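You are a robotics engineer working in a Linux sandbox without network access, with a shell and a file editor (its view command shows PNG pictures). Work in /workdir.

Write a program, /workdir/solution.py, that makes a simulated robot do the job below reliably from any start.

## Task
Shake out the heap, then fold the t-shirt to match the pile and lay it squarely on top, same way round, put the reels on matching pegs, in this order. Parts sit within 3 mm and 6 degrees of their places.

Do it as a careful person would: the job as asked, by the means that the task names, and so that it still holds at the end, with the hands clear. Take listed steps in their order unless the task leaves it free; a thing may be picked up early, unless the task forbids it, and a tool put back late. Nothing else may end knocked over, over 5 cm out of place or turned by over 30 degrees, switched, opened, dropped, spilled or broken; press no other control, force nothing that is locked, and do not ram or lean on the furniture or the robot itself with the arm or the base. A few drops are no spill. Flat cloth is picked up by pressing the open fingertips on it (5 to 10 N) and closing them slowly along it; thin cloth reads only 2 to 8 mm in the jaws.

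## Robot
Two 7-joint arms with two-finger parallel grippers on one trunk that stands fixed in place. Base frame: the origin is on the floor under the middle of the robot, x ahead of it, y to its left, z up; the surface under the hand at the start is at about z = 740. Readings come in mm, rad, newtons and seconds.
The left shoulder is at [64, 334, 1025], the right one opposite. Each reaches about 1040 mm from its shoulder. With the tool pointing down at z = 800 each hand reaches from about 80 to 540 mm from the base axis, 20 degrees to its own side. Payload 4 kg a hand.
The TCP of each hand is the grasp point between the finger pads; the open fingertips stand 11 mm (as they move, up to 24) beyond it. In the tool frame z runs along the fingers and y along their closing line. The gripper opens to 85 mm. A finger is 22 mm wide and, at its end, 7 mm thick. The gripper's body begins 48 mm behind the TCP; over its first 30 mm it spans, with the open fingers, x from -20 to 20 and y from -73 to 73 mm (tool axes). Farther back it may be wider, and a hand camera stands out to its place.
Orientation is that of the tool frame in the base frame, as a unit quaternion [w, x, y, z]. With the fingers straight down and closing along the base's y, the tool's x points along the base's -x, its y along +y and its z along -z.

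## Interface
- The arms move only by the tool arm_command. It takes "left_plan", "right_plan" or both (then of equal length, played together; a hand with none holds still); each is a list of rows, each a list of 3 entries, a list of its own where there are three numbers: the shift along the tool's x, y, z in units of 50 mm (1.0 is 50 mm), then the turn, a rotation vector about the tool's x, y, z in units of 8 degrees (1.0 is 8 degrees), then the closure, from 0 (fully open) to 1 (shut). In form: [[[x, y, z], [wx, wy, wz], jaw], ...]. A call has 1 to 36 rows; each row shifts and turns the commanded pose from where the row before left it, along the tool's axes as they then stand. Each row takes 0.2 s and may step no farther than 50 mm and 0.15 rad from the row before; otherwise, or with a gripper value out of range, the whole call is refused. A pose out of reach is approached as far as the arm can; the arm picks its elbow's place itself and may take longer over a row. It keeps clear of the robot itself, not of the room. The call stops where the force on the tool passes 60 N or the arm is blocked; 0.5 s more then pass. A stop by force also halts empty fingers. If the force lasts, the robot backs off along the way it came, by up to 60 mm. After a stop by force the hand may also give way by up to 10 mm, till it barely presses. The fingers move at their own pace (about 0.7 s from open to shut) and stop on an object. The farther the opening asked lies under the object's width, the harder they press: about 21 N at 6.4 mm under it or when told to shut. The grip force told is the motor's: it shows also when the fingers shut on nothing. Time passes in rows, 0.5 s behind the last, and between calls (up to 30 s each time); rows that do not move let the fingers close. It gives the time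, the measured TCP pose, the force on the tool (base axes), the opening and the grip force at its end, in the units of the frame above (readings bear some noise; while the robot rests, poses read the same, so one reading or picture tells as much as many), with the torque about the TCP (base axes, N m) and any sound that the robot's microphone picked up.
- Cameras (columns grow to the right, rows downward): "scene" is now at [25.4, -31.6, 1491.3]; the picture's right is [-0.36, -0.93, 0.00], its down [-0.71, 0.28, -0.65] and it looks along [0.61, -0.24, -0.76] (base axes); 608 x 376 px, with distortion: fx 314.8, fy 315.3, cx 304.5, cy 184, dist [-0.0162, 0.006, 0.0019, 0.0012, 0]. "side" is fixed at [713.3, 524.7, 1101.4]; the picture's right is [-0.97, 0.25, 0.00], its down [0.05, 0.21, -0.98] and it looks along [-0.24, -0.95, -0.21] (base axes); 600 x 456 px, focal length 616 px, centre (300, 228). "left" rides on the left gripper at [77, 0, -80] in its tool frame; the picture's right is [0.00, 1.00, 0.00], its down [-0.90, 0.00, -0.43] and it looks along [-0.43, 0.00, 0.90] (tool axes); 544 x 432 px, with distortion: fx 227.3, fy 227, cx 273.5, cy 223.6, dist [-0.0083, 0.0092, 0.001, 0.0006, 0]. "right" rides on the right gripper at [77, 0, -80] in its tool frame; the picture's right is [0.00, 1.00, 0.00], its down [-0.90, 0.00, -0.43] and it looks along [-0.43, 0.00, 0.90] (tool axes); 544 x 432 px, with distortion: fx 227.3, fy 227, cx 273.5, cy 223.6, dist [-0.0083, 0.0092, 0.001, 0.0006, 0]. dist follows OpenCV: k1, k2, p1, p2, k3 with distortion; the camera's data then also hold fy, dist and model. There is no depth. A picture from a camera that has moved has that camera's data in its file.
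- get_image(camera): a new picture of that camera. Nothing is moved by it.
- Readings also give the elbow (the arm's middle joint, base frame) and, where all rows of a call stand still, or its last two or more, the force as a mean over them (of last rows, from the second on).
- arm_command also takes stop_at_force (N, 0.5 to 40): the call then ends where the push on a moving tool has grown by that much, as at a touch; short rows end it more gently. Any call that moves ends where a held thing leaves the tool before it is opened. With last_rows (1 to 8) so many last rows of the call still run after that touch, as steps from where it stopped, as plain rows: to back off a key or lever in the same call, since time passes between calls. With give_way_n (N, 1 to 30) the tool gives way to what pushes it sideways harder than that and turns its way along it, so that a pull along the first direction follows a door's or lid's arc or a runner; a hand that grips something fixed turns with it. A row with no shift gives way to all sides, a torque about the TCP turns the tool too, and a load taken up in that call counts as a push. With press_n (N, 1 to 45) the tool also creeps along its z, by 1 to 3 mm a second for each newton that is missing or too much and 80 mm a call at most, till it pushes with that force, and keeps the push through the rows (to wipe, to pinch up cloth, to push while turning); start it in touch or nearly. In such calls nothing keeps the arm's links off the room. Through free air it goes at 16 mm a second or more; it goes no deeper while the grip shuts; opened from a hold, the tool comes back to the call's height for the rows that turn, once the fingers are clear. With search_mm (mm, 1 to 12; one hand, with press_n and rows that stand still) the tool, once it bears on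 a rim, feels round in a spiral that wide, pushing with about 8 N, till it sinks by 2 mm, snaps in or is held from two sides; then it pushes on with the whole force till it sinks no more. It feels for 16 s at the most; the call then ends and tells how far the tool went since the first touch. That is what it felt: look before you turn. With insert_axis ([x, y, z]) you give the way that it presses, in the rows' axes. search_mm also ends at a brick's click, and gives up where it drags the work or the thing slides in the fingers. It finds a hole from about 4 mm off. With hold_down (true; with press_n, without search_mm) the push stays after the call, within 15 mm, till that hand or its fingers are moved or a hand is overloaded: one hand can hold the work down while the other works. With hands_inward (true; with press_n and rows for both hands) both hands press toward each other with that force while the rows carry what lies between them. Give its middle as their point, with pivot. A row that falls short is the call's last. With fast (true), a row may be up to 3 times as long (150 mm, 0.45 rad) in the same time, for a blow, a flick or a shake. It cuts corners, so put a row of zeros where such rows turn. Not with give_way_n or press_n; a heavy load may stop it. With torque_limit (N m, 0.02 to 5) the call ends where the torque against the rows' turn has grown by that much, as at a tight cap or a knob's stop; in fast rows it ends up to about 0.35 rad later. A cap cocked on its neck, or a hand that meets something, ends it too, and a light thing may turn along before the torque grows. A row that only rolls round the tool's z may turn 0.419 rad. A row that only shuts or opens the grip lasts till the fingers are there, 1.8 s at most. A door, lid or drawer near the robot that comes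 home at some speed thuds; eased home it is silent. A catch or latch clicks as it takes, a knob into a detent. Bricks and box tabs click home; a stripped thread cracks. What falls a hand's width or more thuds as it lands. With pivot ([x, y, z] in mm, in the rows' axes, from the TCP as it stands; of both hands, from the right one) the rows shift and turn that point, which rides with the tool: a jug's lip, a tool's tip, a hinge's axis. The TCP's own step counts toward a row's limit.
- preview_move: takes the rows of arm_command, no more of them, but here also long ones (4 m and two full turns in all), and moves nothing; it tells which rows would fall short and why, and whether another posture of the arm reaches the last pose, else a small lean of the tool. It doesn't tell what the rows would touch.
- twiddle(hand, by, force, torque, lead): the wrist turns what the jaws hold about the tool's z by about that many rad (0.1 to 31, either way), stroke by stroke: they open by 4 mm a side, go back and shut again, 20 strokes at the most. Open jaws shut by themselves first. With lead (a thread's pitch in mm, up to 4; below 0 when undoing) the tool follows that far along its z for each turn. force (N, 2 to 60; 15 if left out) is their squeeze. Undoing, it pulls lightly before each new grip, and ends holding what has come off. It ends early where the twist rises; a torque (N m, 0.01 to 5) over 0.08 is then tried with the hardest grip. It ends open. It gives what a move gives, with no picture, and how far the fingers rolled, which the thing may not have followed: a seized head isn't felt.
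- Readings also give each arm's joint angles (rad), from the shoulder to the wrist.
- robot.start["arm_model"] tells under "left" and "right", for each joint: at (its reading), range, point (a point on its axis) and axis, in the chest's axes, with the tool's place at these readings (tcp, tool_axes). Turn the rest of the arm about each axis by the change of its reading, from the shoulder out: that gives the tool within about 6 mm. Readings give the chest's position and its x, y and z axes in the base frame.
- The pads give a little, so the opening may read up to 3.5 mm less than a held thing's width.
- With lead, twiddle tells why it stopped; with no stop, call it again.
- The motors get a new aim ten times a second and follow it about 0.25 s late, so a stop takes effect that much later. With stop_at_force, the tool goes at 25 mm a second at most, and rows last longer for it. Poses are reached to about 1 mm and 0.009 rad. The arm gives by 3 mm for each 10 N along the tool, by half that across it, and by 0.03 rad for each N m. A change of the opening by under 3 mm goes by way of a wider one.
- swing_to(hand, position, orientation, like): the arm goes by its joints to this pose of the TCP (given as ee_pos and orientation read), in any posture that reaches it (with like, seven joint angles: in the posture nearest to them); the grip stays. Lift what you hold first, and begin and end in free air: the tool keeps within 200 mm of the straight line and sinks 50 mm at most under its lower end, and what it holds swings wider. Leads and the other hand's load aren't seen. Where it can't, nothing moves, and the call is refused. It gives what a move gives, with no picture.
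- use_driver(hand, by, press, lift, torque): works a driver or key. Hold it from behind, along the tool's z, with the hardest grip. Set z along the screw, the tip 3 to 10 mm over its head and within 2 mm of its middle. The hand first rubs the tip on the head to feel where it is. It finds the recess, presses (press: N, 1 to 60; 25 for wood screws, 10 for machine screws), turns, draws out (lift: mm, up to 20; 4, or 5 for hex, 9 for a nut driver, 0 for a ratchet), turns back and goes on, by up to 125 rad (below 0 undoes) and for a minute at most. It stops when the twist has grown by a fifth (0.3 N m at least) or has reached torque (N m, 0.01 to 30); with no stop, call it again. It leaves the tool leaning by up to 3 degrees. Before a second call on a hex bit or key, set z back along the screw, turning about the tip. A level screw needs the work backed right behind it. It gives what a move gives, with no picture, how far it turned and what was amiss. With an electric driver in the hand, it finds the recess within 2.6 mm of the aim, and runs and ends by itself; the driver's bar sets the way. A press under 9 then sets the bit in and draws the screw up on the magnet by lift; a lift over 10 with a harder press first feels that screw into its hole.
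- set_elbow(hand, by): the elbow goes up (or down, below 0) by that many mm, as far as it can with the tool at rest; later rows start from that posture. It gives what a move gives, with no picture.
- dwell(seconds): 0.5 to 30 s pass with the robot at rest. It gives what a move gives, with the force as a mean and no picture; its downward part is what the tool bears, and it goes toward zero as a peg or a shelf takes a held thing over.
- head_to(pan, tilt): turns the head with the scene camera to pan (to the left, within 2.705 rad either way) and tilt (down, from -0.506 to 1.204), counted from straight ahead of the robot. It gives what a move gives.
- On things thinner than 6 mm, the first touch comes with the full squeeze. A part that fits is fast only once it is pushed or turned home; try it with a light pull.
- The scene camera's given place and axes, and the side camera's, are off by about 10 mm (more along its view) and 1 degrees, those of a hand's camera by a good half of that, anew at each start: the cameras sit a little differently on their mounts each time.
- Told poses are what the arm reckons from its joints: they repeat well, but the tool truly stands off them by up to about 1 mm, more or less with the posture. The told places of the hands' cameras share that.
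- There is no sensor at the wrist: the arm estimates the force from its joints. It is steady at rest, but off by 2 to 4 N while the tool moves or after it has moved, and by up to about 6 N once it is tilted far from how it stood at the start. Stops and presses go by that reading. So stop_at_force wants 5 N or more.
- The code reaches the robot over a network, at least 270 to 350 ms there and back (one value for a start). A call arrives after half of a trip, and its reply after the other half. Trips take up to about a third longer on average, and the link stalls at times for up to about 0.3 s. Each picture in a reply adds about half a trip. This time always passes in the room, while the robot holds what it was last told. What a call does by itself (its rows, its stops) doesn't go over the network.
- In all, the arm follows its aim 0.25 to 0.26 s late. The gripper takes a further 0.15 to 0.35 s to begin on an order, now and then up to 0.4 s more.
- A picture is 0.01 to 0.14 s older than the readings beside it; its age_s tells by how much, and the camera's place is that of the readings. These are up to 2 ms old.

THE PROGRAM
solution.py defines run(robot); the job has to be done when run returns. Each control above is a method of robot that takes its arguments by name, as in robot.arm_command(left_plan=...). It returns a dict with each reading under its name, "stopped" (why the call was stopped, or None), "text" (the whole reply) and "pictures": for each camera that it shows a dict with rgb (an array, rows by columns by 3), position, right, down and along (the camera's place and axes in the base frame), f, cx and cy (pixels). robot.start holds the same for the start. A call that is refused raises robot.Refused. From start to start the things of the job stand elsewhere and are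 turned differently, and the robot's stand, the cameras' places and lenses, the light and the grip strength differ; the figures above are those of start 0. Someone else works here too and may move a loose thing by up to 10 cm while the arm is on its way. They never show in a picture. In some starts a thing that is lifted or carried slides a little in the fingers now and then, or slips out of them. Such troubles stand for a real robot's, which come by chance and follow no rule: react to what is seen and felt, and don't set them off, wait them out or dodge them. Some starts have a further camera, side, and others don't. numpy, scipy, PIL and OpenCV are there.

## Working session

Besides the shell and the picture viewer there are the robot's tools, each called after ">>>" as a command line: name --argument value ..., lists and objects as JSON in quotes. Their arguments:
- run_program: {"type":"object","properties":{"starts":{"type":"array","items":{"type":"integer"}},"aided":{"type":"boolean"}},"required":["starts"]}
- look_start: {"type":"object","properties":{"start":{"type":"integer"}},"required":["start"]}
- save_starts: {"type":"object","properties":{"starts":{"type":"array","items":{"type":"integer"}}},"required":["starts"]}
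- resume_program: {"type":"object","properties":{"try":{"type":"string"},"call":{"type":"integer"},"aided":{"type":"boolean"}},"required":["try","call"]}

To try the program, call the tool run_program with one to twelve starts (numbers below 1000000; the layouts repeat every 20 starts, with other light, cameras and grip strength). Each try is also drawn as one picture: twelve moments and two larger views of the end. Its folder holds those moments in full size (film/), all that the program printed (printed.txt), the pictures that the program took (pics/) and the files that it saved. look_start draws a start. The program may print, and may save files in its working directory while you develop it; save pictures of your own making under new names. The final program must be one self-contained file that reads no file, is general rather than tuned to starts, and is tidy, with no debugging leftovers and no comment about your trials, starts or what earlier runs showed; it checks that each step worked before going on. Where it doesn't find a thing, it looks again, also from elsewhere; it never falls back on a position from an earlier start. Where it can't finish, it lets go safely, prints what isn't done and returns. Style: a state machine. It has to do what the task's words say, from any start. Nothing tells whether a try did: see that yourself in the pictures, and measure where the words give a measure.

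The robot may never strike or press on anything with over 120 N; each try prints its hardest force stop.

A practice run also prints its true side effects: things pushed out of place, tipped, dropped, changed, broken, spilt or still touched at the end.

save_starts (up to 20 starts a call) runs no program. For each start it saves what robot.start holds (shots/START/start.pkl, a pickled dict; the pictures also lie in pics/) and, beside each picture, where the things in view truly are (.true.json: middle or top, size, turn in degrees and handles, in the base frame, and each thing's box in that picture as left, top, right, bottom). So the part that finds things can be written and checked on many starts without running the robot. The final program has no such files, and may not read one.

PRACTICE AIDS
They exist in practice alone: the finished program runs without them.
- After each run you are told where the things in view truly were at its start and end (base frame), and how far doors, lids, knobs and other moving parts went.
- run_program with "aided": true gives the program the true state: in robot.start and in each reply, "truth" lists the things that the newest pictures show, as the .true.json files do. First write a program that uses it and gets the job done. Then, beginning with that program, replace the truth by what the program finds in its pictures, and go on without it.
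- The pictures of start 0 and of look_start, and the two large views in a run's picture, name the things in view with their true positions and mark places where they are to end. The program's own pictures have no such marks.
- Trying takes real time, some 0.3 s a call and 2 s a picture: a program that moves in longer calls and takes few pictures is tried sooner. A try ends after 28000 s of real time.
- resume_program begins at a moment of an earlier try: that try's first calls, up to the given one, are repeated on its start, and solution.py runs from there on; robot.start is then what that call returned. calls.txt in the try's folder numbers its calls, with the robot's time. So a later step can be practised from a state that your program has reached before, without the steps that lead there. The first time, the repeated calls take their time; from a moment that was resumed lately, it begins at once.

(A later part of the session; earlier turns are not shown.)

```bash
cd /workdir; cat src/b_vision.py src/c_cloth.py src/d_eyes.py
```

```text
# ---------------------------------------------------------------------------------------------
# Pictures
# ---------------------------------------------------------------------------------------------

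class Grid:
    """A raster over a level patch of the base frame: rows run along x, columns along y."""

    def __init__(self, low, high, step):
        self.low, self.step = np.array(low, float), step
        self.shape = tuple(int(n) for n in (np.array(high) - self.low) // step + 1)

    @classmethod
    def around(cls, centre, reach, step):
        return cls(centre[:2] - reach, centre[:2] + reach, step)

    def places(self, cells=None):
        cells = np.moveaxis(np.indices(self.shape), 0, -1) if cells is None else cells
        return self.low + self.step * np.asarray(cells, float)

    def cells(self, places):
        return (np.asarray(places, float) - self.low) / self.step

    def sample(self, image, places):
        cells = self.cells(places).reshape(-1, 2).T
        return map_coordinates(image.astype(np.float32), cells, order=1).reshape(np.shape(places)[:-1])

    def filled(self, outline):
        corners = np.round(self.cells(outline)[:, ::-1] * 16).astype(np.int32)
        return cv2.fillPoly(np.zeros(self.shape, np.uint8), [corners], 1, shift=4) > 0

    def outlines(self, mask, least_area):
        """Anticlockwise outlines of the mask's patches, the largest first."""
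        found, _ = cv2.findContours(mask.astype(np.uint8), cv2.RETR_EXTERNAL, cv2.CHAIN_APPROX_NONE)
        found = [self.places(c[:, 0, ::-1]) for c in found]
        found = [o if area(o) > 0 else o[::-1] for o in found if abs(area(o)) > least_area]
        return sorted(found, key=area, reverse=True)


def area(outline):
    x, y = outline.T
    return (x @ np.roll(y, -1) - y @ np.roll(x, -1)) / 2


def at_height(places, z):
    places = np.asarray(places, float)
    return np.concatenate([places, np.broadcast_to(z, places.shape[:-1])[..., None]], -1)


def disc(radius):
    return cv2.getStructuringElement(cv2.MORPH_ELLIPSE, (2 * radius + 1,) * 2)


class View:
    """A picture and its camera; mount is the camera's true turn (rad) and shift off its told place."""

    def __init__(self, picture, mount=np.zeros(6)):
        self.rgb = picture["rgb"]
        self.told_place = np.array(picture["position"], float)
        self.told_axes = Rotation.from_matrix(np.array([picture[k] for k in ("right", "down", "along")]).T)
        self.focal = vec(picture["f"], picture.get("fy", picture["f"]))
        self.centre = vec(picture["cx"], picture["cy"])
        self.distortion = np.array(picture.get("dist", np.zeros(5)), float)
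        self.remount(mount)

    def remount(self, mount):
        self.axes = (self.told_axes * Rotation.from_rotvec(mount[:3])).as_matrix()
        self.place = self.told_place + self.told_axes.apply(mount[3:])

    def pixels(self, points):
        local = (points - self.place) @ self.axes
        x, y = np.moveaxis(np.clip(local[..., :2] / np.maximum(local[..., 2:], 1e-3), -2.5, 2.5), -1, 0)
        k1, k2, p1, p2, _ = self.distortion
        r2 = x * x + y * y
        gain = 1 + k1 * r2 + k2 * r2 * r2
        return self.centre + self.focal * np.stack([x * gain + 2 * p1 * x * y + p2 * (r2 + 2 * x * x),
                                                    y * gain + 2 * p2 * x * y + p1 * (r2 + 2 * y * y)], -1)

    def on_level(self, pixels, z):
        matrix = np.array([[self.focal[0], 0, self.centre[0]], [0, self.focal[1], self.centre[1]], [0, 0, 1]])
        flat = cv2.undistortPoints(np.reshape(pixels, (-1, 1, 2)).astype(float), matrix, self.distortion)
        rays = at_height(flat[:, 0], 1.0) @ self.axes.T
        return (self.place + rays * (z - self.place[2]) / rays[:, 2:])[:, :2].reshape(np.shape(pixels))

    def read(self, image, points):
        """The image's values where these points show; zero outside of it."""
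        pixels = self.pixels(points).astype(np.float32)
        grid = pixels.reshape(-1, pixels.shape[-2], 2)
        values = cv2.remap(image, grid[..., 0], grid[..., 1], cv2.INTER_LINEAR)
        return values.reshape(pixels.shape[:-1] + image.shape[2:])

    def plan(self, image, grid, z):
        """The image as seen from straight above, for things at height z."""
        return self.read(image, at_height(grid.places(), z))

    def shows(self, points):
        return self.read(np.ones(self.rgb.shape[:2], np.float32), points) > 0.99

    def colour(self):
        """The picture with the cast taken out that the grey table and walls show."""
        rgb = cv2.GaussianBlur(self.rgb.astype(np.float32), (0, 0), 0.6) + 5
        sample = np.log(rgb[::4, ::4].reshape(-1, 3))
        tint = sample - sample.mean(1, keepdims=True)
        grey = (sample.mean(1) > np.log(55)) & (sample.max(1) < np.log(250)) & (np.ptp(tint, axis=1) < 0.33)
        return rgb / np.exp(np.median(tint[grey], 0)).astype(np.float32) if grey.any() else rgb


# ---------------------------------------------------------------------------------------------
# Reels and pegs
# ---------------------------------------------------------------------------------------------

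REEL_RADIUS, REEL_HEIGHT = 17.0, 36.0
REEL_TOP = TABLE + REEL_HEIGHT
BOARD_TOP, DISC_RADIUS, PEG_HEIGHT = TABLE + 12.5, 21.0, 34.0


def is_wood(colour):
    red, green, blue = np.moveaxis(np.log(np.maximum(colour, 1)), -1, 0)
    return (red - green > 0.06) & (red - green < 0.42) & (green - blue > 0.1) & (green - blue < 0.62)


def reel_holes(view, grid, z=REEL_TOP):
    """The middles of upright reels' tops at height z: dark holes ringed with pale wood."""
    colour = view.plan(view.colour, grid, z)
    light = cv2.GaussianBlur(np.log(colour[..., 0] + colour[..., 1] + 1), (0, 0), 1.2 / grid.step)
    wood = is_wood(colour).astype(np.float32)
    ring = np.round(towards(np.arange(0, 360, 30)) * 11 / grid.step).astype(int)
    darkest = np.min([np.roll(light, r, (0, 1)) for r in ring], 0)
    wooden = np.mean([np.roll(wood, r, (0, 1)) for r in ring], 0)
    depth = np.where(wooden > 0.8, darkest - light, 0)
    peaks = (depth > 0.25) & (depth == cv2.dilate(depth, disc(int(14 / grid.step))))
    holes = []
    for hole in grid.places(np.argwhere(peaks)):
        for _ in range(2):
            places = Grid.around(hole, 9, 0.5).places()
            value = view.read(view.colour, at_height(places, z)).sum(-1)
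            distance = length(places - hole)
            rim, core = np.median(value[(distance > 7.5) & (distance < 9)]), value[distance < 4].min()
            weight = np.clip((rim - value) / (rim - core + 1e-6) - 0.3, 0, 0.4) * (distance < 8) + 1e-9
            hole = np.tensordot(weight, places, 2) / weight.sum()
        holes.append(hole)
    return np.reshape(holes, (-1, 2))


def calibrate(views, sightings):
    """The camera's mount that makes the reels' holes agree between views, and the misfit in pixels.

    sightings holds, for each view, the holes as they show with the camera where it is told to be."""
    pixels = [view.pixels(at_height(holes, REEL_TOP)) for view, holes in zip(views, sightings)]
    marks = max(sightings, key=len)
    pairs = [cKDTree(marks).query(holes) for holes in sightings]
    pairs = [(seen[gap < 24], index[gap < 24]) for seen, (gap, index) in zip(pixels, pairs)]
    slack = vec([np.radians(0.8)] * 3, 5, 5, 10)

    def misfit(values):
        points = at_height(values[6:].reshape(-1, 2), REEL_TOP)
        for view in views:
            view.remount(values[:6] * slack)
        errors = [(view.pixels(points[index]) - seen).ravel() for view, (seen, index) in zip(views, pairs)]
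        return vec(*errors, 0.2 * values[:6])

    fit = least_squares(misfit, vec(np.zeros(6), marks.ravel()), loss="soft_l1", f_scale=0.5, max_nfev=25)
    return fit.x[:6] * slack, np.sqrt(np.mean(misfit(fit.x) ** 2))


def chroma(colour):
    """Hue and saturation as a vector: red lies along the first axis, grey at the origin."""
    return colour @ np.array([[1, -0.5, -0.5], [0, 0.866, -0.866]]).T / (colour.max(-1, keepdims=True) + 1e-6)


def wool_chroma(view, place, foot=TABLE):
    """The colour of a reel's side, the longer the better this view shows it."""
    offset = view.place[:2] - place
    slant = length(offset) / (view.place[2] - foot)
    around = place + 15 * towards(bearing(offset) + np.linspace(-35, 35, 7))
    values = chroma(view.read(view.colour, np.stack([at_height(around, foot + z) for z in (8, 12, 16, 20)])))
    return np.mean(values * length(values)[..., None] ** 2, (0, 1)) * np.clip((slant - 0.15) / 0.25, 0, 1)


def fit_circle(view, centre, radius, z):
    """Moves a circle onto the sharpest change of colour around it; also gives the share that fits."""
    spokes, radii = towards(np.arange(0, 360, 7.5)), radius + np.arange(-5, 5.01, 0.25)
    for _ in range(3):
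        places = centre + spokes[:, None] * radii[:, None]
        colour = np.sqrt(view.read(view.colour, at_height(places, z)))
        change = length(colour[:, 8:] - colour[:, :-8])
        edge = places[np.arange(len(spokes)), change.argmax(1) + 4]
        fit = least_squares(lambda v: vec(length(edge - v[:2]) - v[2], 0.7 * (v[2] - radius)), vec(centre, radius),
                            loss="cauchy", f_scale=0.6)
        centre = fit.x[:2]
    return centre, np.mean(np.abs(fit.fun) < 1.3)


def peg_discs(view, grid):
    """The coloured discs that the pegs stand on, as rows of x, y and hue."""
    colour = cv2.GaussianBlur(view.plan(view.colour, grid, BOARD_TOP), (0, 0), 1.0 / grid.step)
    root, values = np.sqrt(colour), chroma(colour)
    brown = (length(values) > 0.15) & (np.abs(bearing(values) - 22) < 25)
    steps, insides, boards = [], [], []
    for spoke in towards(np.arange(0, 360, 22.5)):
        inner, outer = (np.round(spoke * (DISC_RADIUS + k) / grid.step).astype(int) for k in (-4, 4))
        steps.append(length(np.roll(root, inner, (0, 1)) - np.roll(root, outer, (0, 1))))
        insides.append(np.roll(values, inner, (0, 1)))
        boards.append(np.roll(brown, outer, (0, 1)))
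    inside = np.mean(insides, 0)
    even = (np.mean(length(np.array(insides) - inside), 0) < 0.12) & (length(inside) > 0.3)
    score = np.where(even & (np.mean(boards, 0) > 0.7), np.sort(steps, 0)[3], 0).astype(np.float32)
    peaks = np.argwhere((score > 1.2) & (score == cv2.dilate(score, disc(int(DISC_RADIUS / grid.step)))))
    circles = [(*fit_circle(view, grid.places(cell), DISC_RADIUS, BOARD_TOP), inside[tuple(cell)]) for cell in peaks]
    return np.reshape([vec(centre, bearing(hue)) for centre, share, hue in circles if share > 0.6], (-1, 3))


# ---------------------------------------------------------------------------------------------
# Cloth. In a garment's own frame, d runs from the collar's corners toward the hem and u across.
# ---------------------------------------------------------------------------------------------

SHIRT_LENGTH, HEM_WIDTH = 385.0, 282.0
NECK_CORNER, SHOULDER_SEAM = (0.0, 48.0), (46.0, 122.0)
CLOTH_LEVEL = TABLE + 4
PILE_TOP = TABLE + 41
PILE_LENGTH, PILE_WIDTH = 195.0, 172.0
CLOTH_GRID = Grid((150, -520), (900, 560), 2.0)


class Frame:
    """A garment's frame on the table."""

    def __init__(self, origin, angle):
        self.origin, self.angle = np.array(origin, float), wrap(angle)
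        self.along, self.across = towards(angle), towards(angle + 90)

    def place(self, d, u):
        return self.origin + d * self.along + u * self.across

    def local(self, places):
        return turned(places - self.origin, -self.angle)


def teal(view):
    """How much each pixel has the colour of the shirts, from 0 to 1."""
    red, green, blue = np.moveaxis(np.log(view.colour + 4), -1, 0)
    return np.clip((green - red) / 0.44, 0, 1) * (np.abs(green - blue) < 0.22)


def cloth_outlines(view, z=CLOTH_LEVEL, without=None):
    """The outlines of cloth at height z, leaving out the pile that has this frame."""
    image = teal(view)
    if without:
        box = [vec(without.place(d, u), height) for d in (-12, PILE_LENGTH + 12)
               for u in (-PILE_WIDTH / 2 - 14, PILE_WIDTH / 2 + 14) for height in (TABLE, PILE_TOP)]
        cv2.fillConvexPoly(image, cv2.convexHull(view.pixels(np.array(box)).astype(np.int32)), 0)
    mask = (view.plan(image, CLOTH_GRID, z) > 0.5).astype(np.uint8)
    return CLOTH_GRID.outlines(cv2.morphologyEx(mask, cv2.MORPH_OPEN, disc(2)), 6000)


def in_full_view(view, outline, z):
    """Whether the outline lies clear of the picture's border and of the open fingers."""
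    pixels = view.pixels(at_height(outline, z))
    return pixels.min() > 4 and np.all(pixels.max(0) < (view.rgb.shape[1] - 4, view.centre[1] + 28))


def middle_of(outline):
    return (outline.min(0) + outline.max(0)) / 2


def shows_print(view):
    """Whether the pale print of the shirt's front shows, with cloth on all sides of it."""
    cloth = teal(view) > 0.5
    light = view.colour[..., 0]
    holes = (binary_fill_holes(cloth) & ~cloth).astype(np.uint8)
    count, labels, stats, _ = cv2.connectedComponentsWithStats(holes)
    for k in range(1, count):
        spot = labels == k
        if 25 < stats[k, cv2.CC_STAT_AREA] < 900:
            around = (cv2.dilate(spot.astype(np.uint8), disc(4)) > 0) & cloth
            if np.percentile(light[spot], 70) > 2.2 * np.median(light[around]):
                return True
    return False


def resampled(line, step):
    run = vec(0, np.cumsum(length(np.diff(line, axis=0))))
    stops = np.linspace(0, run[-1], int(run[-1] / step) + 1)
    return np.stack([np.interp(stops, run, line[:, k]) for k in (0, 1)], -1)


def inward_at(outline, tip, reach=55):
    """The direction from a point of the outline into the cloth."""
    places = Grid.around(tip, reach, 3).places().reshape(-1, 2)
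    inside = CLOTH_GRID.sample(CLOTH_GRID.filled(outline), places) * (length(places - tip) < reach)
    return unit(inside @ (places - tip))


def farthest(outline, place):
    return outline[np.argmax(length(outline - place))]


def longest_span(outline):
    hull = cv2.convexHull(outline.astype(np.float32))[:, 0].astype(float)
    spans = length(hull[:, None] - hull)
    return hull[list(np.unravel_index(np.argmax(spans), spans.shape))]


def find_hem(outline, crease=None):
    """The ends of a straight edge as long as the hem with square corners, or None.

    crease is a place where a fold is known to run."""
    line = resampled(np.vstack([outline, outline[:1]]), 3)[:-1]
    ahead, behind = unit(np.roll(line, -10, 0) - line), unit(line - np.roll(line, 10, 0))
    bend = wrap(bearing(ahead) - bearing(behind))
    corners = np.flatnonzero((bend > 45) & (bend == maximum_filter1d(bend, 15, mode="wrap")))
    best = (1.0, None)
    for first, last in itertools.permutations(corners, 2):
        run = np.roll(line, -first, 0)
        count = (last - first) % len(line)
        span = length(run[count] - run[0])
        if not -45 < span - HEM_WIDTH < 20 or count * 3 > 1.3 * span:
            continue
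        if crease is not None and length(run[count // 2] - crease) < 60:
            continue
        edge = Frame(run[0], bearing(run[count - 5] - run[5]))
        local = edge.local(run)
        level, crooked = np.median(local[5:count - 4, 1]), np.std(local[5:count - 4, 1])
        sides = [local[-36:-5], local[count + 6:count + 37]]
        skew = sorted(np.ptp(side[:, 0]) + 99 * (np.ptp(side[:, 1]) < 60) for side in sides)
        ends = np.array([min(sides[0][-8:, 0].mean(), 0), max(sides[1][:8, 0].mean(), local[count, 0])])
        cost = max(skew[1] / 24, crooked / 7, abs(np.ptp(ends) - HEM_WIDTH) / 35)
        if skew[1] > 24:
            ends = np.clip(ends, -6, local[count, 0] + 6)
            cost = max(0.5 + skew[0] / 32, crooked / 2.5, abs(np.ptp(ends) - HEM_WIDTH) / 24)
        best = min(best, (cost, edge.place(ends[:, None], level)), key=lambda entry: entry[0])
    return best[1]


def fit_frame(outline, model, guess):
    """Lays the model's points onto the outline; returns the frame and each point's distance."""
    tree = cKDTree(resampled(np.vstack([outline, outline[:1]]), 0.7))
    middle = model.mean(0)

    def gaps(values):
        return tree.query(values[:2] + turned(model - middle, values[2]))[0]

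    values = vec(guess.place(*middle), guess.angle)
    for scale in (12, 3):
        values = least_squares(gaps, values, loss="cauchy", f_scale=scale, max_nfev=30,
                               jac=lambda v: np.stack([gaps(v + h) - gaps(v - h) for h in np.eye(3) / 2], -1)).x
    return Frame(values[:2] - turned(middle, values[2]), values[2]), gaps(values)


def collar_model(reaches):
    """The outline of the collar and of the shoulders out to these two values of u."""
    half = np.array([(14, 0), (12, 25), NECK_CORNER, SHOULDER_SEAM])
    line = resampled(np.vstack([half[::-1] * (1, -1), half[1:]]), 4)
    return line[(line[:, 1] > reaches[0]) & (line[:, 1] < reaches[1])]


def flat_frame(outline, hem):
    """The frame of a shirt that lies flat and square behind this hem, or None."""
    middle, angle = hem.mean(0), bearing(hem[1] - hem[0]) - 90
    guess = Frame(middle - SHIRT_LENGTH * towards(angle), angle)
    collar, gaps = fit_frame(outline, collar_model((-112, 112)), guess)
    frame = Frame(collar.origin, bearing(middle - collar.origin))
    square = max(abs(wrap(frame.angle - other)) for other in (angle, collar.angle)) < 6
    whole = abs(length(middle - frame.origin) - SHIRT_LENGTH) < 16 and length(hem[1] - hem[0]) > HEM_WIDTH - 16
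    return frame if square and whole and np.percentile(gaps, 90) < 5 else None


def folded_frame(outline, angles=None):
    """The frame of a folded shirt with this outline, and the mean misfit of its shape."""
    side = PILE_WIDTH / 2
    collar = collar_model((-side, side))
    rest = np.array([collar[-1], (PILE_LENGTH - 6, side - 3), (PILE_LENGTH, 0), (PILE_LENGTH - 6, 3 - side), collar[0]])
    model = np.vstack([collar, resampled(rest, 5)])
    centre, _, angle = cv2.minAreaRect(outline.astype(np.float32))
    scaled = centre + (outline - centre) * np.sqrt(abs(area(model) / area(outline)))
    fits = [fit_frame(scaled, model, Frame(centre - PILE_LENGTH / 2 * towards(guess), guess))
            for guess in angles or angle + np.arange(0, 360, 90)]
    return min(((frame, gaps.mean()) for frame, gaps in fits), key=lambda fit: fit[1])


# ---------------------------------------------------------------------------------------------
# Looking with the hands' cameras
# ---------------------------------------------------------------------------------------------

TABLE_GRID = Grid((200, -680), (960, 520), 1.5)
SEARCH_PLACES = [(560, -470), (700, -480), (400, -480), (560, -250), (750, -200), (350, -200), (560, 0)]


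class Eyes:
    """Takes pictures; the right hand's camera is calibrated on the reels and does the measuring."""

    def __init__(self, arms):
        self.arms = arms
        self.mounts = {RIGHT: np.zeros(6)}

    def view(self, camera):
        picture = self.arms.robot.get_image(camera=camera)["pictures"][camera]
        return View(picture, self.mounts.get(camera, np.zeros(6)))

    def look(self, hand, target, distance, **stance):
        other = LEFT if hand == RIGHT else RIGHT
        self.arms.travel(hand, vantage(hand, target, distance, beside=self.arms.poses([other]), **stance))
        if self.arms.opening[hand] < FULL_OPENING:
            self.arms.set_opening([hand], FULL_OPENING)
        return self.view(hand)

    def calibrate(self):
        """Finds the reels, calibrates on them and returns the middle of their group."""
        for place in SEARCH_PLACES:
            holes = reel_holes(self.look(RIGHT, vec(place, REEL_TOP), 220), TABLE_GRID)
            if len(holes) < 3:
                continue
            middle = vec(np.median(holes, 0), REEL_TOP)
            outward = bearing(middle - SHOULDER[RIGHT])
            views = [self.look(RIGHT, middle, distance, yaws=[outward + turn], lean=tilt * towards(outward))
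                     for distance, turn, tilt in ((170, -115, 0), (130, 0, 22), (110, 110, 0), (260, 40, 10))]
            sightings = [reel_holes(view, Grid.around(middle, 280, 1.5)) for view in views]
            if sum(len(holes) >= 3 for holes in sightings) >= 3:
                mount, misfit = calibrate(views, sightings)
                if misfit < 1.0:
                    self.mounts[RIGHT] = mount
                    return middle[:2]
        raise Setback("the reels were not found, so the camera could not be calibrated")
```

```bash
cd /workdir; cat src/e_shirt.py; cat dev/exp10.py dev/hooks.py
```

```text
# ---------------------------------------------------------------------------------------------
# Spreading, folding and stacking the shirt
# ---------------------------------------------------------------------------------------------

TIP_OPENING, TIP_DEPTH = 42.0, 30.0
EDGE_OPENING, EDGE_DEPTH = 36.0, 22.0
HEM_GAP, WIDEST_GAP = 260.0, 435.0
SIDE_CREASE = ((110.0, 90.0), (SHIRT_LENGTH, 70.0))
CROSS_CREASE = 203.0


def lay_down(end, heading, hang, drag):
    """Places through which a hand lays hanging cloth out behind it."""
    run = towards(heading) * (hang + drag)
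    return [vec(end - run, TABLE + hang + 25), vec(end - 0.66 * run, TABLE + 0.66 * hang),
            vec(end - 0.33 * run, TABLE + 0.3 * hang), vec(end - 25 * unit(run), TABLE + 22), vec(end, TABLE + 10)]


def fold_over(held, landing, rise, lean):
    """Poses that turn an edge over in an arc, leaning at last so that it drops flat."""
    middle, half = (held + landing) / 2, (held - landing) / 2
    return [vec(middle + half * np.cos(np.pi * t), TABLE + 4 + 0.8 * length(half) * np.sin(np.pi * t) + rise * t,
                unit(half) * lean * t, 0) for t in (0.22, 0.44, 0.66, 0.86, 1.0)]


class ShirtWork:
    """Knows the pile and the shirt as last seen, and handles the shirt with both hands."""

    def __init__(self, arms, eyes):
        self.arms, self.eyes = arms, eyes
        self.pile = self.frame = self.outline = self.hem = self.expected = None
        self.held = []
        self.front_up = False
        self.lane = 0.0

    # Looking

    def find_pile_and_heap(self):
        for pan in (0.1, 0.6, -0.5):
            self.arms.turn_head(pan, 0.87)
            places = [middle_of(o) for o in cloth_outlines(self.eyes.view("scene"), PILE_TOP)]
            for place in sorted(places, key=lambda p: length(p - SHOULDER[LEFT][:2])):
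                if self.measure_pile(place):
                    others = [p for p in places if p is not place]
                    self.lane = np.clip(self.pile.place(PILE_LENGTH / 2, 0)[1] - 360, -100, -50)
                    self.expected = others[0] if others else vec(500, self.lane)
                    self.arms.turn_head(-0.12, 0.85)
                    return
        raise Setback("the pile was not found")

    def view_of_pile(self, place):
        """A view that has the whole pile in it and the pile's outline, or None."""
        self.arms.rest(LEFT)
        for _ in range(3):
            outward = bearing(place - SHOULDER[RIGHT][:2])
            view = self.eyes.look(RIGHT, vec(place - 30 * towards(outward), PILE_TOP), 280, yaws=[outward],
                                  lean=15 * towards(outward))
            outlines = cloth_outlines(view, PILE_TOP - 13)
            if not outlines:
                return None
            outline = min(outlines, key=lambda o: length(middle_of(o) - place))
            if in_full_view(view, outline, PILE_TOP - 13):
                return view, outline
            place = middle_of(outline)
        return None

    def measure_pile(self, place):
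        seen = self.view_of_pile(place)
        if seen:
            frame, misfit = folded_frame(seen[1])
            if misfit < 3.8:
                self.pile = frame
                return True
        return False

    def look_at_shirt(self, distance=390):
        self.arms.rest(LEFT)
        place, others = self.expected, [vec(500, self.lane), vec(350, 200), vec(650, 150), vec(400, -350)]
        seen = None
        for _ in range(6):
            view = self.eyes.look(RIGHT, vec(place, TABLE), distance, yaws=[0])
            outlines = cloth_outlines(view, without=self.pile)
            if outlines:
                outline = min(outlines, key=lambda o: length(o - self.expected).min() - np.sqrt(area(o)))
                seen = view, outline
                if in_full_view(view, outline, CLOTH_LEVEL) or length(middle_of(outline) - place) < 12:
                    break
                place = middle_of(outline)
            elif others:
                place = others.pop(0)
        if seen is None:
            raise Setback("the shirt was not found")
        self.outline, self.front_up = seen[1], shows_print(seen[0])
        self.expected = middle_of(self.outline)

    def survey(self):
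        """Looks at the shirt, for its hem and for whether it lies ready to be folded."""
        self.look_at_shirt()
        stretched = len(self.held) == 2 and length(self.held[0] - self.held[1]) > HEM_WIDTH + 20
        self.hem = find_hem(self.outline, np.mean(self.held, 0) if stretched else None)
        self.frame = None if self.hem is None or self.front_up else flat_frame(self.outline, self.hem)
        if self.frame and (abs(self.frame.angle) > 15 or length(self.frame.origin - (290, self.lane)) > 70):
            self.frame = None

    def opposite_tips(self):
        """Two corners of the shirt that lie far apart, as the way it was last let go suggests, or None."""
        ends = longest_span(self.outline)
        if len(self.held) == 2 and all(length(self.outline - place).min() < 45 for place in self.held):
            line = Frame(self.held[0], bearing(self.held[1] - self.held[0]))
            apex = self.outline[np.argmax(np.abs(line.local(self.outline)[:, 1]))]
            ends = np.array([apex, farthest(self.outline, apex)])
        return ends if self.held and length(ends[0] - ends[1]) > 345 else None

    # Gripping

    def pinch(self, poses, opening, top=5.0, base=TABLE):
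        """Sets the open fingertips on the cloth and closes them along it."""
        arms = self.arms
        poses = {hand: vec(pose[:2], base, pose[3:]) for hand, pose in poses.items()}
        sinks = {hand: abs(rotation_of(pose).apply([0, 1, 0])[2]) * opening / 2 for hand, pose in poses.items()}
        if RIGHT not in poses:
            arms.rest(RIGHT)
        for hand in sorted(poses, reverse=True):
            if not arms.travel(hand, shifted(poses, 0, 0, 120)[hand]):
                raise Setback("a hand cannot get to the shirt")
        hover = {hand: pose + vec(0, 0, max(top, 2 * sinks[hand]) + 10 - sinks[hand], 0, 0, 0)
                 for hand, pose in poses.items()}
        if arms.move({**hover, "open": opening, "rows": 4}):
            raise Setback("a hand was stopped above the shirt")
        for hand, pose in poses.items():
            arms.move({hand: pose + vec(0, 0, sinks[hand] - 6, 0, 0, 0), "rows": 3}, stop_at_force=6)
        touching = shifted(arms.poses(poses), 0, 0, 1)
        shares = np.linspace(0.2, 1, 5) if max(sinks.values()) > 4 else [1]
        arms.move(*[{**{hand: pose - vec(0, 0, share * sinks[hand], 0, 0, 0) for hand, pose in touching.items()},
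                     "open": opening * (1 - share)} for share in shares], dict.fromkeys(poses))

    def release(self, hands, opening, sweeps=None):
        """Opens the fingers and draws them off the cloth, along the sweeps or else straight back."""
        poses = self.arms.poses(hands)
        self.held = [pose[:2] for pose in poses.values()]
        backs = sweeps or {hand: -36 * rotation_of(pose).apply([0, 0, 1]) for hand, pose in poses.items()}
        clear = {hand: pose + vec(backs[hand], 0, 0, 0) for hand, pose in poses.items()}
        self.arms.set_opening(hands, opening)
        self.arms.move({**clear, "rows": 2}, shifted(clear, 0, 0, 40), {**shifted(clear, 0, 0, 170), "pace": BRISK})

    def carry(self, *stops, pace=GENTLE):
        stopped = self.arms.move(*stops, pace=pace)
        if stopped:
            raise Setback("the hands were stopped with the shirt: " + stopped)

    def shake(self, hands):
        poses = self.arms.poses(hands)
        self.carry(*[shifted(poses, 0, 0, dip) for dip in (-100, -100, 0, 0, -100, -100, 0)], pace=FAST)

    def tip_grip(self, tip, inward=None):
        """Where the fingers come down on a corner, and the bearing that they close along."""
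        inward = inward_at(self.outline, tip) if inward is None else inward
        return tip + inward * (TIP_DEPTH - TIP_OPENING / 2), bearing(inward)

    # Spreading

    def shake_by_one_tip(self):
        """Hangs the shirt from a corner, shakes it and lays it down drawn out to its full length."""
        tip = farthest(self.outline, self.held[0] if len(self.held) == 1 else self.outline.mean(0))
        place, closing = self.tip_grip(tip)
        top, end = vec(630, self.lane - 170, TABLE + 490), vec(310, self.lane + 130, TABLE + 25)
        turn = wrap(bearing(top - end) - closing)
        path = [vec(place, TABLE, 0, 0, 0), vec(place, TABLE + 150, 0, 0, 0)]
        path += [vec(top[:2] + (end - top)[:2] * t, top[2] + (end - top)[2] * min(1, t / 0.9), 0, 0, turn)
                 for t in (0, 0.3, 0.6, 0.9, 1)]
        stops, _ = plan_grips([path], [closing], [LEFT])
        self.pinch(stops[0], TIP_OPENING, top=25)
        self.carry(*stops[1:3], pace=BRISK)
        self.shake([LEFT])
        self.carry(*stops[3:])
        self.release([LEFT], 50, {LEFT: vec(25 * unit((end - top)[:2]), 5)})
        self.expected = (top + end)[:2] / 2

    def pair_paths(self, places, middles, heading, gap, turns):
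        """Paths that lift two grips, left first, and take them side by side through these middles."""
        first = wrap(bearing(places[0] - places[1]) - 90)
        half = vec((np.mean(places, 0) + middles[0][:2]) / 2, (TABLE + 130 + middles[0][2]) / 2)
        paths = []
        for place, side, turn in zip(places, (90, -90), turns):
            beside = (gap + length(places[0] - places[1])) / 4 * towards((first + heading) / 2 + side)
            paths.append([vec(place, TABLE, 0, 0, 0), vec(place, TABLE + 130, 0, 0, 0),
                          vec(half + vec(beside, 0), 0, 0, turn / 2)]
                         + [vec(m + vec(gap / 2 * towards(heading + side), 0), 0, 0, turn) for m in middles])
        return paths

    def lay_from_pair(self, stops, heading):
        self.carry(*stops)
        poses = self.arms.poses()
        middle = np.mean([pose[:2] for pose in poses.values()], 0)
        self.release(HANDS, 40, {hand: vec(25 * unit(towards(heading) + 0.6 * unit(pose[:2] - middle)), 4)
                                 for hand, pose in poses.items()})
        self.expected = middle - 170 * towards(heading)

    def shake_by_two_tips(self, tips):
        """Stretches the shirt between two corners, shakes it and lays it out."""
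        gap = min(1.03 * length(tips[0] - tips[1]), WIDEST_GAP)
        middles = [vec(560, self.lane, TABLE + 320)] + lay_down(vec(330, self.lane), 180, 290, 40)
        plans = []
        for pair in (tips, tips[::-1]):
            places, closings = zip(*map(self.tip_grip, pair))
            turn = -wrap(bearing(pair[0] - pair[1]) - 90)
            if abs(turn) < 115:
                plans.append(plan_grips(self.pair_paths(places, middles, 0, gap, (turn, turn)), closings, HANDS))
        stops, _ = min(plans, key=lambda plan: plan[1])
        self.pinch(stops[0], TIP_OPENING, top=15)
        self.carry(*stops[1:4], pace=BRISK)
        self.shake(HANDS)
        self.lay_from_pair(stops[4:], 180)

    def hang_by_hem(self, shaking):
        """Lifts the shirt by its hem and lays it front down: along x if it can, else sideways."""
        edge = unit(self.hem[1] - self.hem[0])
        grips = [self.tip_grip(corner, unit(turned(edge, 90) + way * edge)) for corner, way in zip(self.hem, (1, -1))]
        angle = wrap(bearing(edge) - 90)
        if abs(angle) < (65 if self.front_up else 115):
            grips.reverse()
        places, closings = zip(*grips)
        turn = -wrap(bearing(places[0] - places[1]) - 90)
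        middles = [vec(430, self.lane, TABLE + 410)] + lay_down(vec(675, self.lane), 0, 360, 55)
        stops, _ = plan_grips(self.pair_paths(places, middles, 0, HEM_GAP, (turn, turn)), closings, HANDS)
        self.pinch(stops[0], TIP_OPENING, top=12)
        self.carry(*stops[1:4], pace=BRISK)
        if shaking:
            self.shake(HANDS)
        if not shows_print(self.eyes.view("scene")):
            self.lay_from_pair(stops[4:], 0)
            return
        middles = [vec(460, self.lane - 110, TABLE + 410)] + lay_down(vec(470, self.lane + 160), 90, 360, 10)
        stops = stops[3:4]
        for middle, heading in zip(middles, [-45] + [-90] * 5):
            aims = {}
            for hand, closing, side in zip(HANDS, closings, (90, -90)):
                squared = wrap(-closing - turn, 180) * heading / -90
                aims[hand] = vec(middle + vec(HEM_GAP / 2 * towards(heading + side), 0), 0, 0,
                                 stops[0][hand][5] + heading + squared)
            stops.append(settle(aims, before=stops[-1])[0])
        self.lay_from_pair(stops[1:], 90)

    # Folding

    def fold_side(self, side):
        """Folds a sleeve and the strip below it onto the back; side is the sign of their u."""
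        frame = self.frame
        d, out = (frame.local(self.outline) * (1, side)).T
        sleeve = np.argmax(np.where(np.abs(d - 130) < 55, out - 0.15 * np.abs(d - 110), 0))
        hem_d = d[(out > 90) & (out < 135)].max() - 15
        edges = [(d[sleeve], out[sleeve]), (hem_d, out[np.abs(d - hem_d) < 6].max())]
        ends = [frame.place(at, side * u) for at, u in SIDE_CREASE]
        crease = Frame(ends[0], bearing(ends[1] - ends[0]))
        paths = []
        for at, u in edges:
            held = frame.place(at, side * (u - EDGE_DEPTH))
            landing = crease.place(*crease.local(held) * (1, -1))
            paths.append([vec(held + side * frame.across * EDGE_OPENING / 2, TABLE, 0, 0, 0)]
                         + fold_over(held, landing, 14 if side > 0 else 18, 35))
        stops, _ = plan_grips(paths, [frame.angle + 90] * 2)
        self.pinch(stops[0], EDGE_OPENING, top=12)
        self.carry(*[{**stop, "rows": 2} for stop in stops[1:]])
        self.release(HANDS, 26)

        unmoved = frame.local(self.outline)[out < 55][::3]
        self.look_at_shirt(330)
        self.frame, gaps = fit_frame(self.outline, unmoved, frame)
        reach = (self.frame.local(self.outline)[:, 1] * side).max()
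        if np.median(gaps) > 4 or not 68 < reach < 104:
            raise Setback("a side of the shirt did not fold in")
def half_fold(w,opt):
    f=w.frame; loc=f.local(w.outline); paths=[]
    if opt==1:
        op=54; band=loc[(loc[:,0]>40)&(loc[:,0]<90),1]; us=(band.max()-20,band.min()+20)
        for u in us:
            held=f.place(50,u); land=f.place(2*CROSS_CREASE-50,u)
            paths.append([vec(held-f.along*op/2,TABLE,0,0,0)]+fold_over(held,land,26,35))
    else:
        op=44; band=loc[(loc[:,0]>340)&(loc[:,0]<375),1]; mid=(band.max()+band.min())/2; hw=max(52,np.ptp(band)/2-20)
        for u in (mid+hw,mid-hw):
            dh=loc[np.abs(loc[:,1]-u)<12,0].max()-30; held=f.place(dh,u); land=f.place(2*CROSS_CREASE-dh,u-mid)
            paths.append([vec(held+f.along*op/2,TABLE,0,0,0)]+fold_over(held,land,26,35))
    stops,c=plan_grips(paths,[f.angle]*2); log('half',opt,round(c,1))
    w.pinch(stops[0],op,top=28); w.carry(*[{**s,'rows':2} for s in stops[1:]]); w.eyes.view('scene'); w.release(HANDS,28)
    w.expected=f.place(300 if opt==1 else 100,0); w.look_at_shirt(260)
    w.frame,m=folded_frame(w.outline,[f.angle+(180 if opt==1 else 0)]); log('packet',round(m,1),np.ptp(w.frame.local(w.outline),axis=0).round(),round(w.frame.angle))
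def stack_plan(f,loc,P,end,two,flip):
    # end: +1 fold end, -1 collar end
    lo,hi=loc[:,0].min(),loc[:,0].max(); dmid=(lo+hi)/2; um=(loc[:,1].min()+loc[:,1].max())/2; L=hi-lo
    op,dep=64,(42 if end>0 else 55); turn=wrap(P.angle-f.angle+(180 if flip else 0)); paths=[]
    for u in ((58,-58) if two else (0,)):
        n=-end*f.along; nt=-end*P.along; held=f.place(dmid+end*(L/2-dep),um+u); goal=P.place(PILE_LENGTH/2+end*(L/2-dep+10),-u if flip else u); l=L-dep+10
        path=[vec(held-n*(op/2-2),TABLE,n*16,0),vec(held+n*l*0.05,TABLE+l*0.45,n*12,0),vec(held+n*l*0.55,TABLE+l*0.95,0,0,0),vec(held+n*l*0.8,PILE_TOP+l+35,0,0,0),
              vec(goal+nt*(l+5),PILE_TOP+l+35,0,0,turn),vec(goal+nt*(l-5),PILE_TOP+l,nt*5,turn),vec(goal+nt*l*0.6,PILE_TOP+l*0.78,nt*15,turn),vec(goal+nt*l*0.22,PILE_TOP+l*0.4,nt*28,turn),vec(goal,PILE_TOP+16,nt*35,turn)]
        paths.append(path)
    return (*plan_grips(paths,[f.angle]*len(paths),None if two else [LEFT]),op)
def stack(w,end,two,flip):
    w.measure_pile(w.pile.place(PILE_LENGTH/2,0)); w.arms.travel(RIGHT,reach_for(RIGHT,(500,-200,1000)))
    stops,c,op=stack_plan(w.frame,w.frame.local(w.outline),w.pile,end,two,flip); hands=list(stops[0])
    log('stack',end,two,flip,round(c,1),[{h[0]:np.round(p[3:]).astype(int).tolist() for h,p in o.items()} for o in (stops[0],stops[-1])])
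    w.pinch(stops[0],op,top=35); w.arms.turn_head(0.15,0.85); w.carry(*[{**s,'rows':2} for s in stops[1:4]]); w.eyes.view('scene'); w.carry({**stops[4],'rows':10}); w.eyes.view('scene')
    w.carry(*[{**s,'rows':3} for s in stops[5:]]); w.eyes.view('scene'); w.release(hands,30)
    w.view_of_pile(w.pile.place(PILE_LENGTH/2,0)); w.arms.rest(RIGHT); w.eyes.view('scene')
VAR=[(1,1,0),(1,-1,0),(2,-1,0),(1,1,0),(2,1,0),(1,-1,1)]
def run(robot):
    spy=Spy(robot); a=Arms(spy); e=Eyes(a); a.rest(LEFT); w=ShirtWork(a,e)
    mid=e.calibrate(); pickle.dump(e.mounts[RIGHT],open('mount.pkl','wb'))
    w.find_pile_and_heap(); log('pile',w.pile.place(97.5,0).round(),round(w.pile.angle),'lane',w.lane,[(t['centre'],t['yaw']) for t in spy.truth or [] if 'folded' in t['name']])
    pairs=hems=0
    for cycle in range(9):
        try:
            w.survey(); tips=w.opposite_tips()
            if w.frame: break
            if cycle==8: return
            if w.hem is not None: log('==HEM',w.hem.round().tolist(),w.front_up); pairs=0; hems+=1; w.hang_by_hem(hems>2)
            elif tips is not None and pairs<3: log('==TIPS',tips.round().tolist()); pairs+=1; w.shake_by_two_tips(tips)
            else: log('==ONE'); pairs=0; w.shake_by_one_tip()
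        except Setback as x:
            log('SETBACK',x); e.view('scene'); w.release(HANDS,60); w.held=[]
    opt,end,two=VAR[START%6]
    for step in (lambda:w.fold_side(1),lambda:w.fold_side(-1),lambda:half_fold(w,opt),lambda:stack(w,end,two,opt==2)):
        try: log('==STEP'); step()
        except Setback as x:
            log('SETBACK',x)
            if 'did not fold' not in str(x): e.view('scene'); w.release(HANDS,60); return
    log('END',spy.shirt(),[(t['centre'],t['yaw']) for t in spy.truth or [] if 'folded' in t['name']])
import os, re, time, pickle
START=int((re.search(r'start(\d+)',os.getcwd()) or [0,0])[1])
CALLS=[]
def log(*a):
    with open('log.txt','a') as f: print(*a,file=f)
def swivel(h,r):
    q=r[h+'_orientation']; w=np.array(r[h+'_ee_pos'])-Rotation.from_quat([*q[1:],q[0]]).apply([0,0,310])-SHOULDER[h]; a=unit(w); up=unit(vec(0,0,1)-a*a[2]); e=np.array(r[h+'_elbow'])-SHOULDER[h]
    return np.degrees(np.arctan2(e@np.cross(up,a),e@up))
class Spy:
    cloth=True
    def __init__(s,robot):
        s._r=robot; s.start=robot.start; s.Refused=robot.Refused; s.n=0; s.k=0; s.t0=time.time(); s.last=robot.start; s.truth=robot.start.get('truth'); s.tag=''
    def shirt(s):
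        t=[t for t in s.truth or [] if 'mended' in t['name']]
        return t[0] if t else None
    def __getattr__(s,name):
        def call(**k):
            import sys
            fr=sys._getframe(1); names=[]
            while fr and len(names)<3:
                if fr.f_code.co_name not in('move','<lambda>','run'): names.append(fr.f_code.co_name)
                fr=fr.f_back
            c0=time.process_time()
            try: r=getattr(s._r,name)(**k)
            except s.Refused as e:
                log('REFUSED',name,str(e)[:300]); raise
            s.n+=1; s.truth=r.get('truth') or s.truth
            if name=='get_image':
                s.k+=1; cam=k['camera']; fn=f'p{s.k:02d}_{cam}_{s.tag or names[-1]}.pkl'
                CALLS.append(None); pickle.dump(dict(pic=r['pictures'][cam],truth=s.truth,r={k:v for k,v in s.last.items() if k not in('pictures','arm_model')}),open(fn,'wb'))
                log(f'#{s.n}',fn); return r
            if name=='preview_move': return r
            CALLS.append((name,k,{x:v for x,v in r.items() if x not in('pictures','arm_model')})); pickle.dump(CALLS,open('calls.pk','wb')) if len(CALLS)%10==0 else 0
            s.last=r; f=lambda v:','.join(str(int(round(x))) for x in v); t=s.shirt() if s.cloth else None
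            hs=[h for h in('left','right') if h+'_plan' in k or k.get('hand')==h]
            log(f"#{s.n} t={r['clock']} R{time.time()-s.t0:.0f} {'<'.join(names[:2])}",*[f"{h[0]}:{f(r[h+'_ee_pos'])} w{r[h+'_grip_width']} F{f(r[h+'_contact_force'])} e{swivel(h,r):.0f}" for h in hs],(r['stopped'] or '')[:90].replace('the force on the tool changed','F'),*[l[:260] for l in r['text'].split('\n') if 'reach' in l or 'sound' in l or 'meet' in l],
                ('| '+' '.join(f(p) for p in t['own_corners']+[t['neck']])+f" o{t['lies_open']} z{t['top_z']:.0f}") if t else '')
            return r
        return call
```

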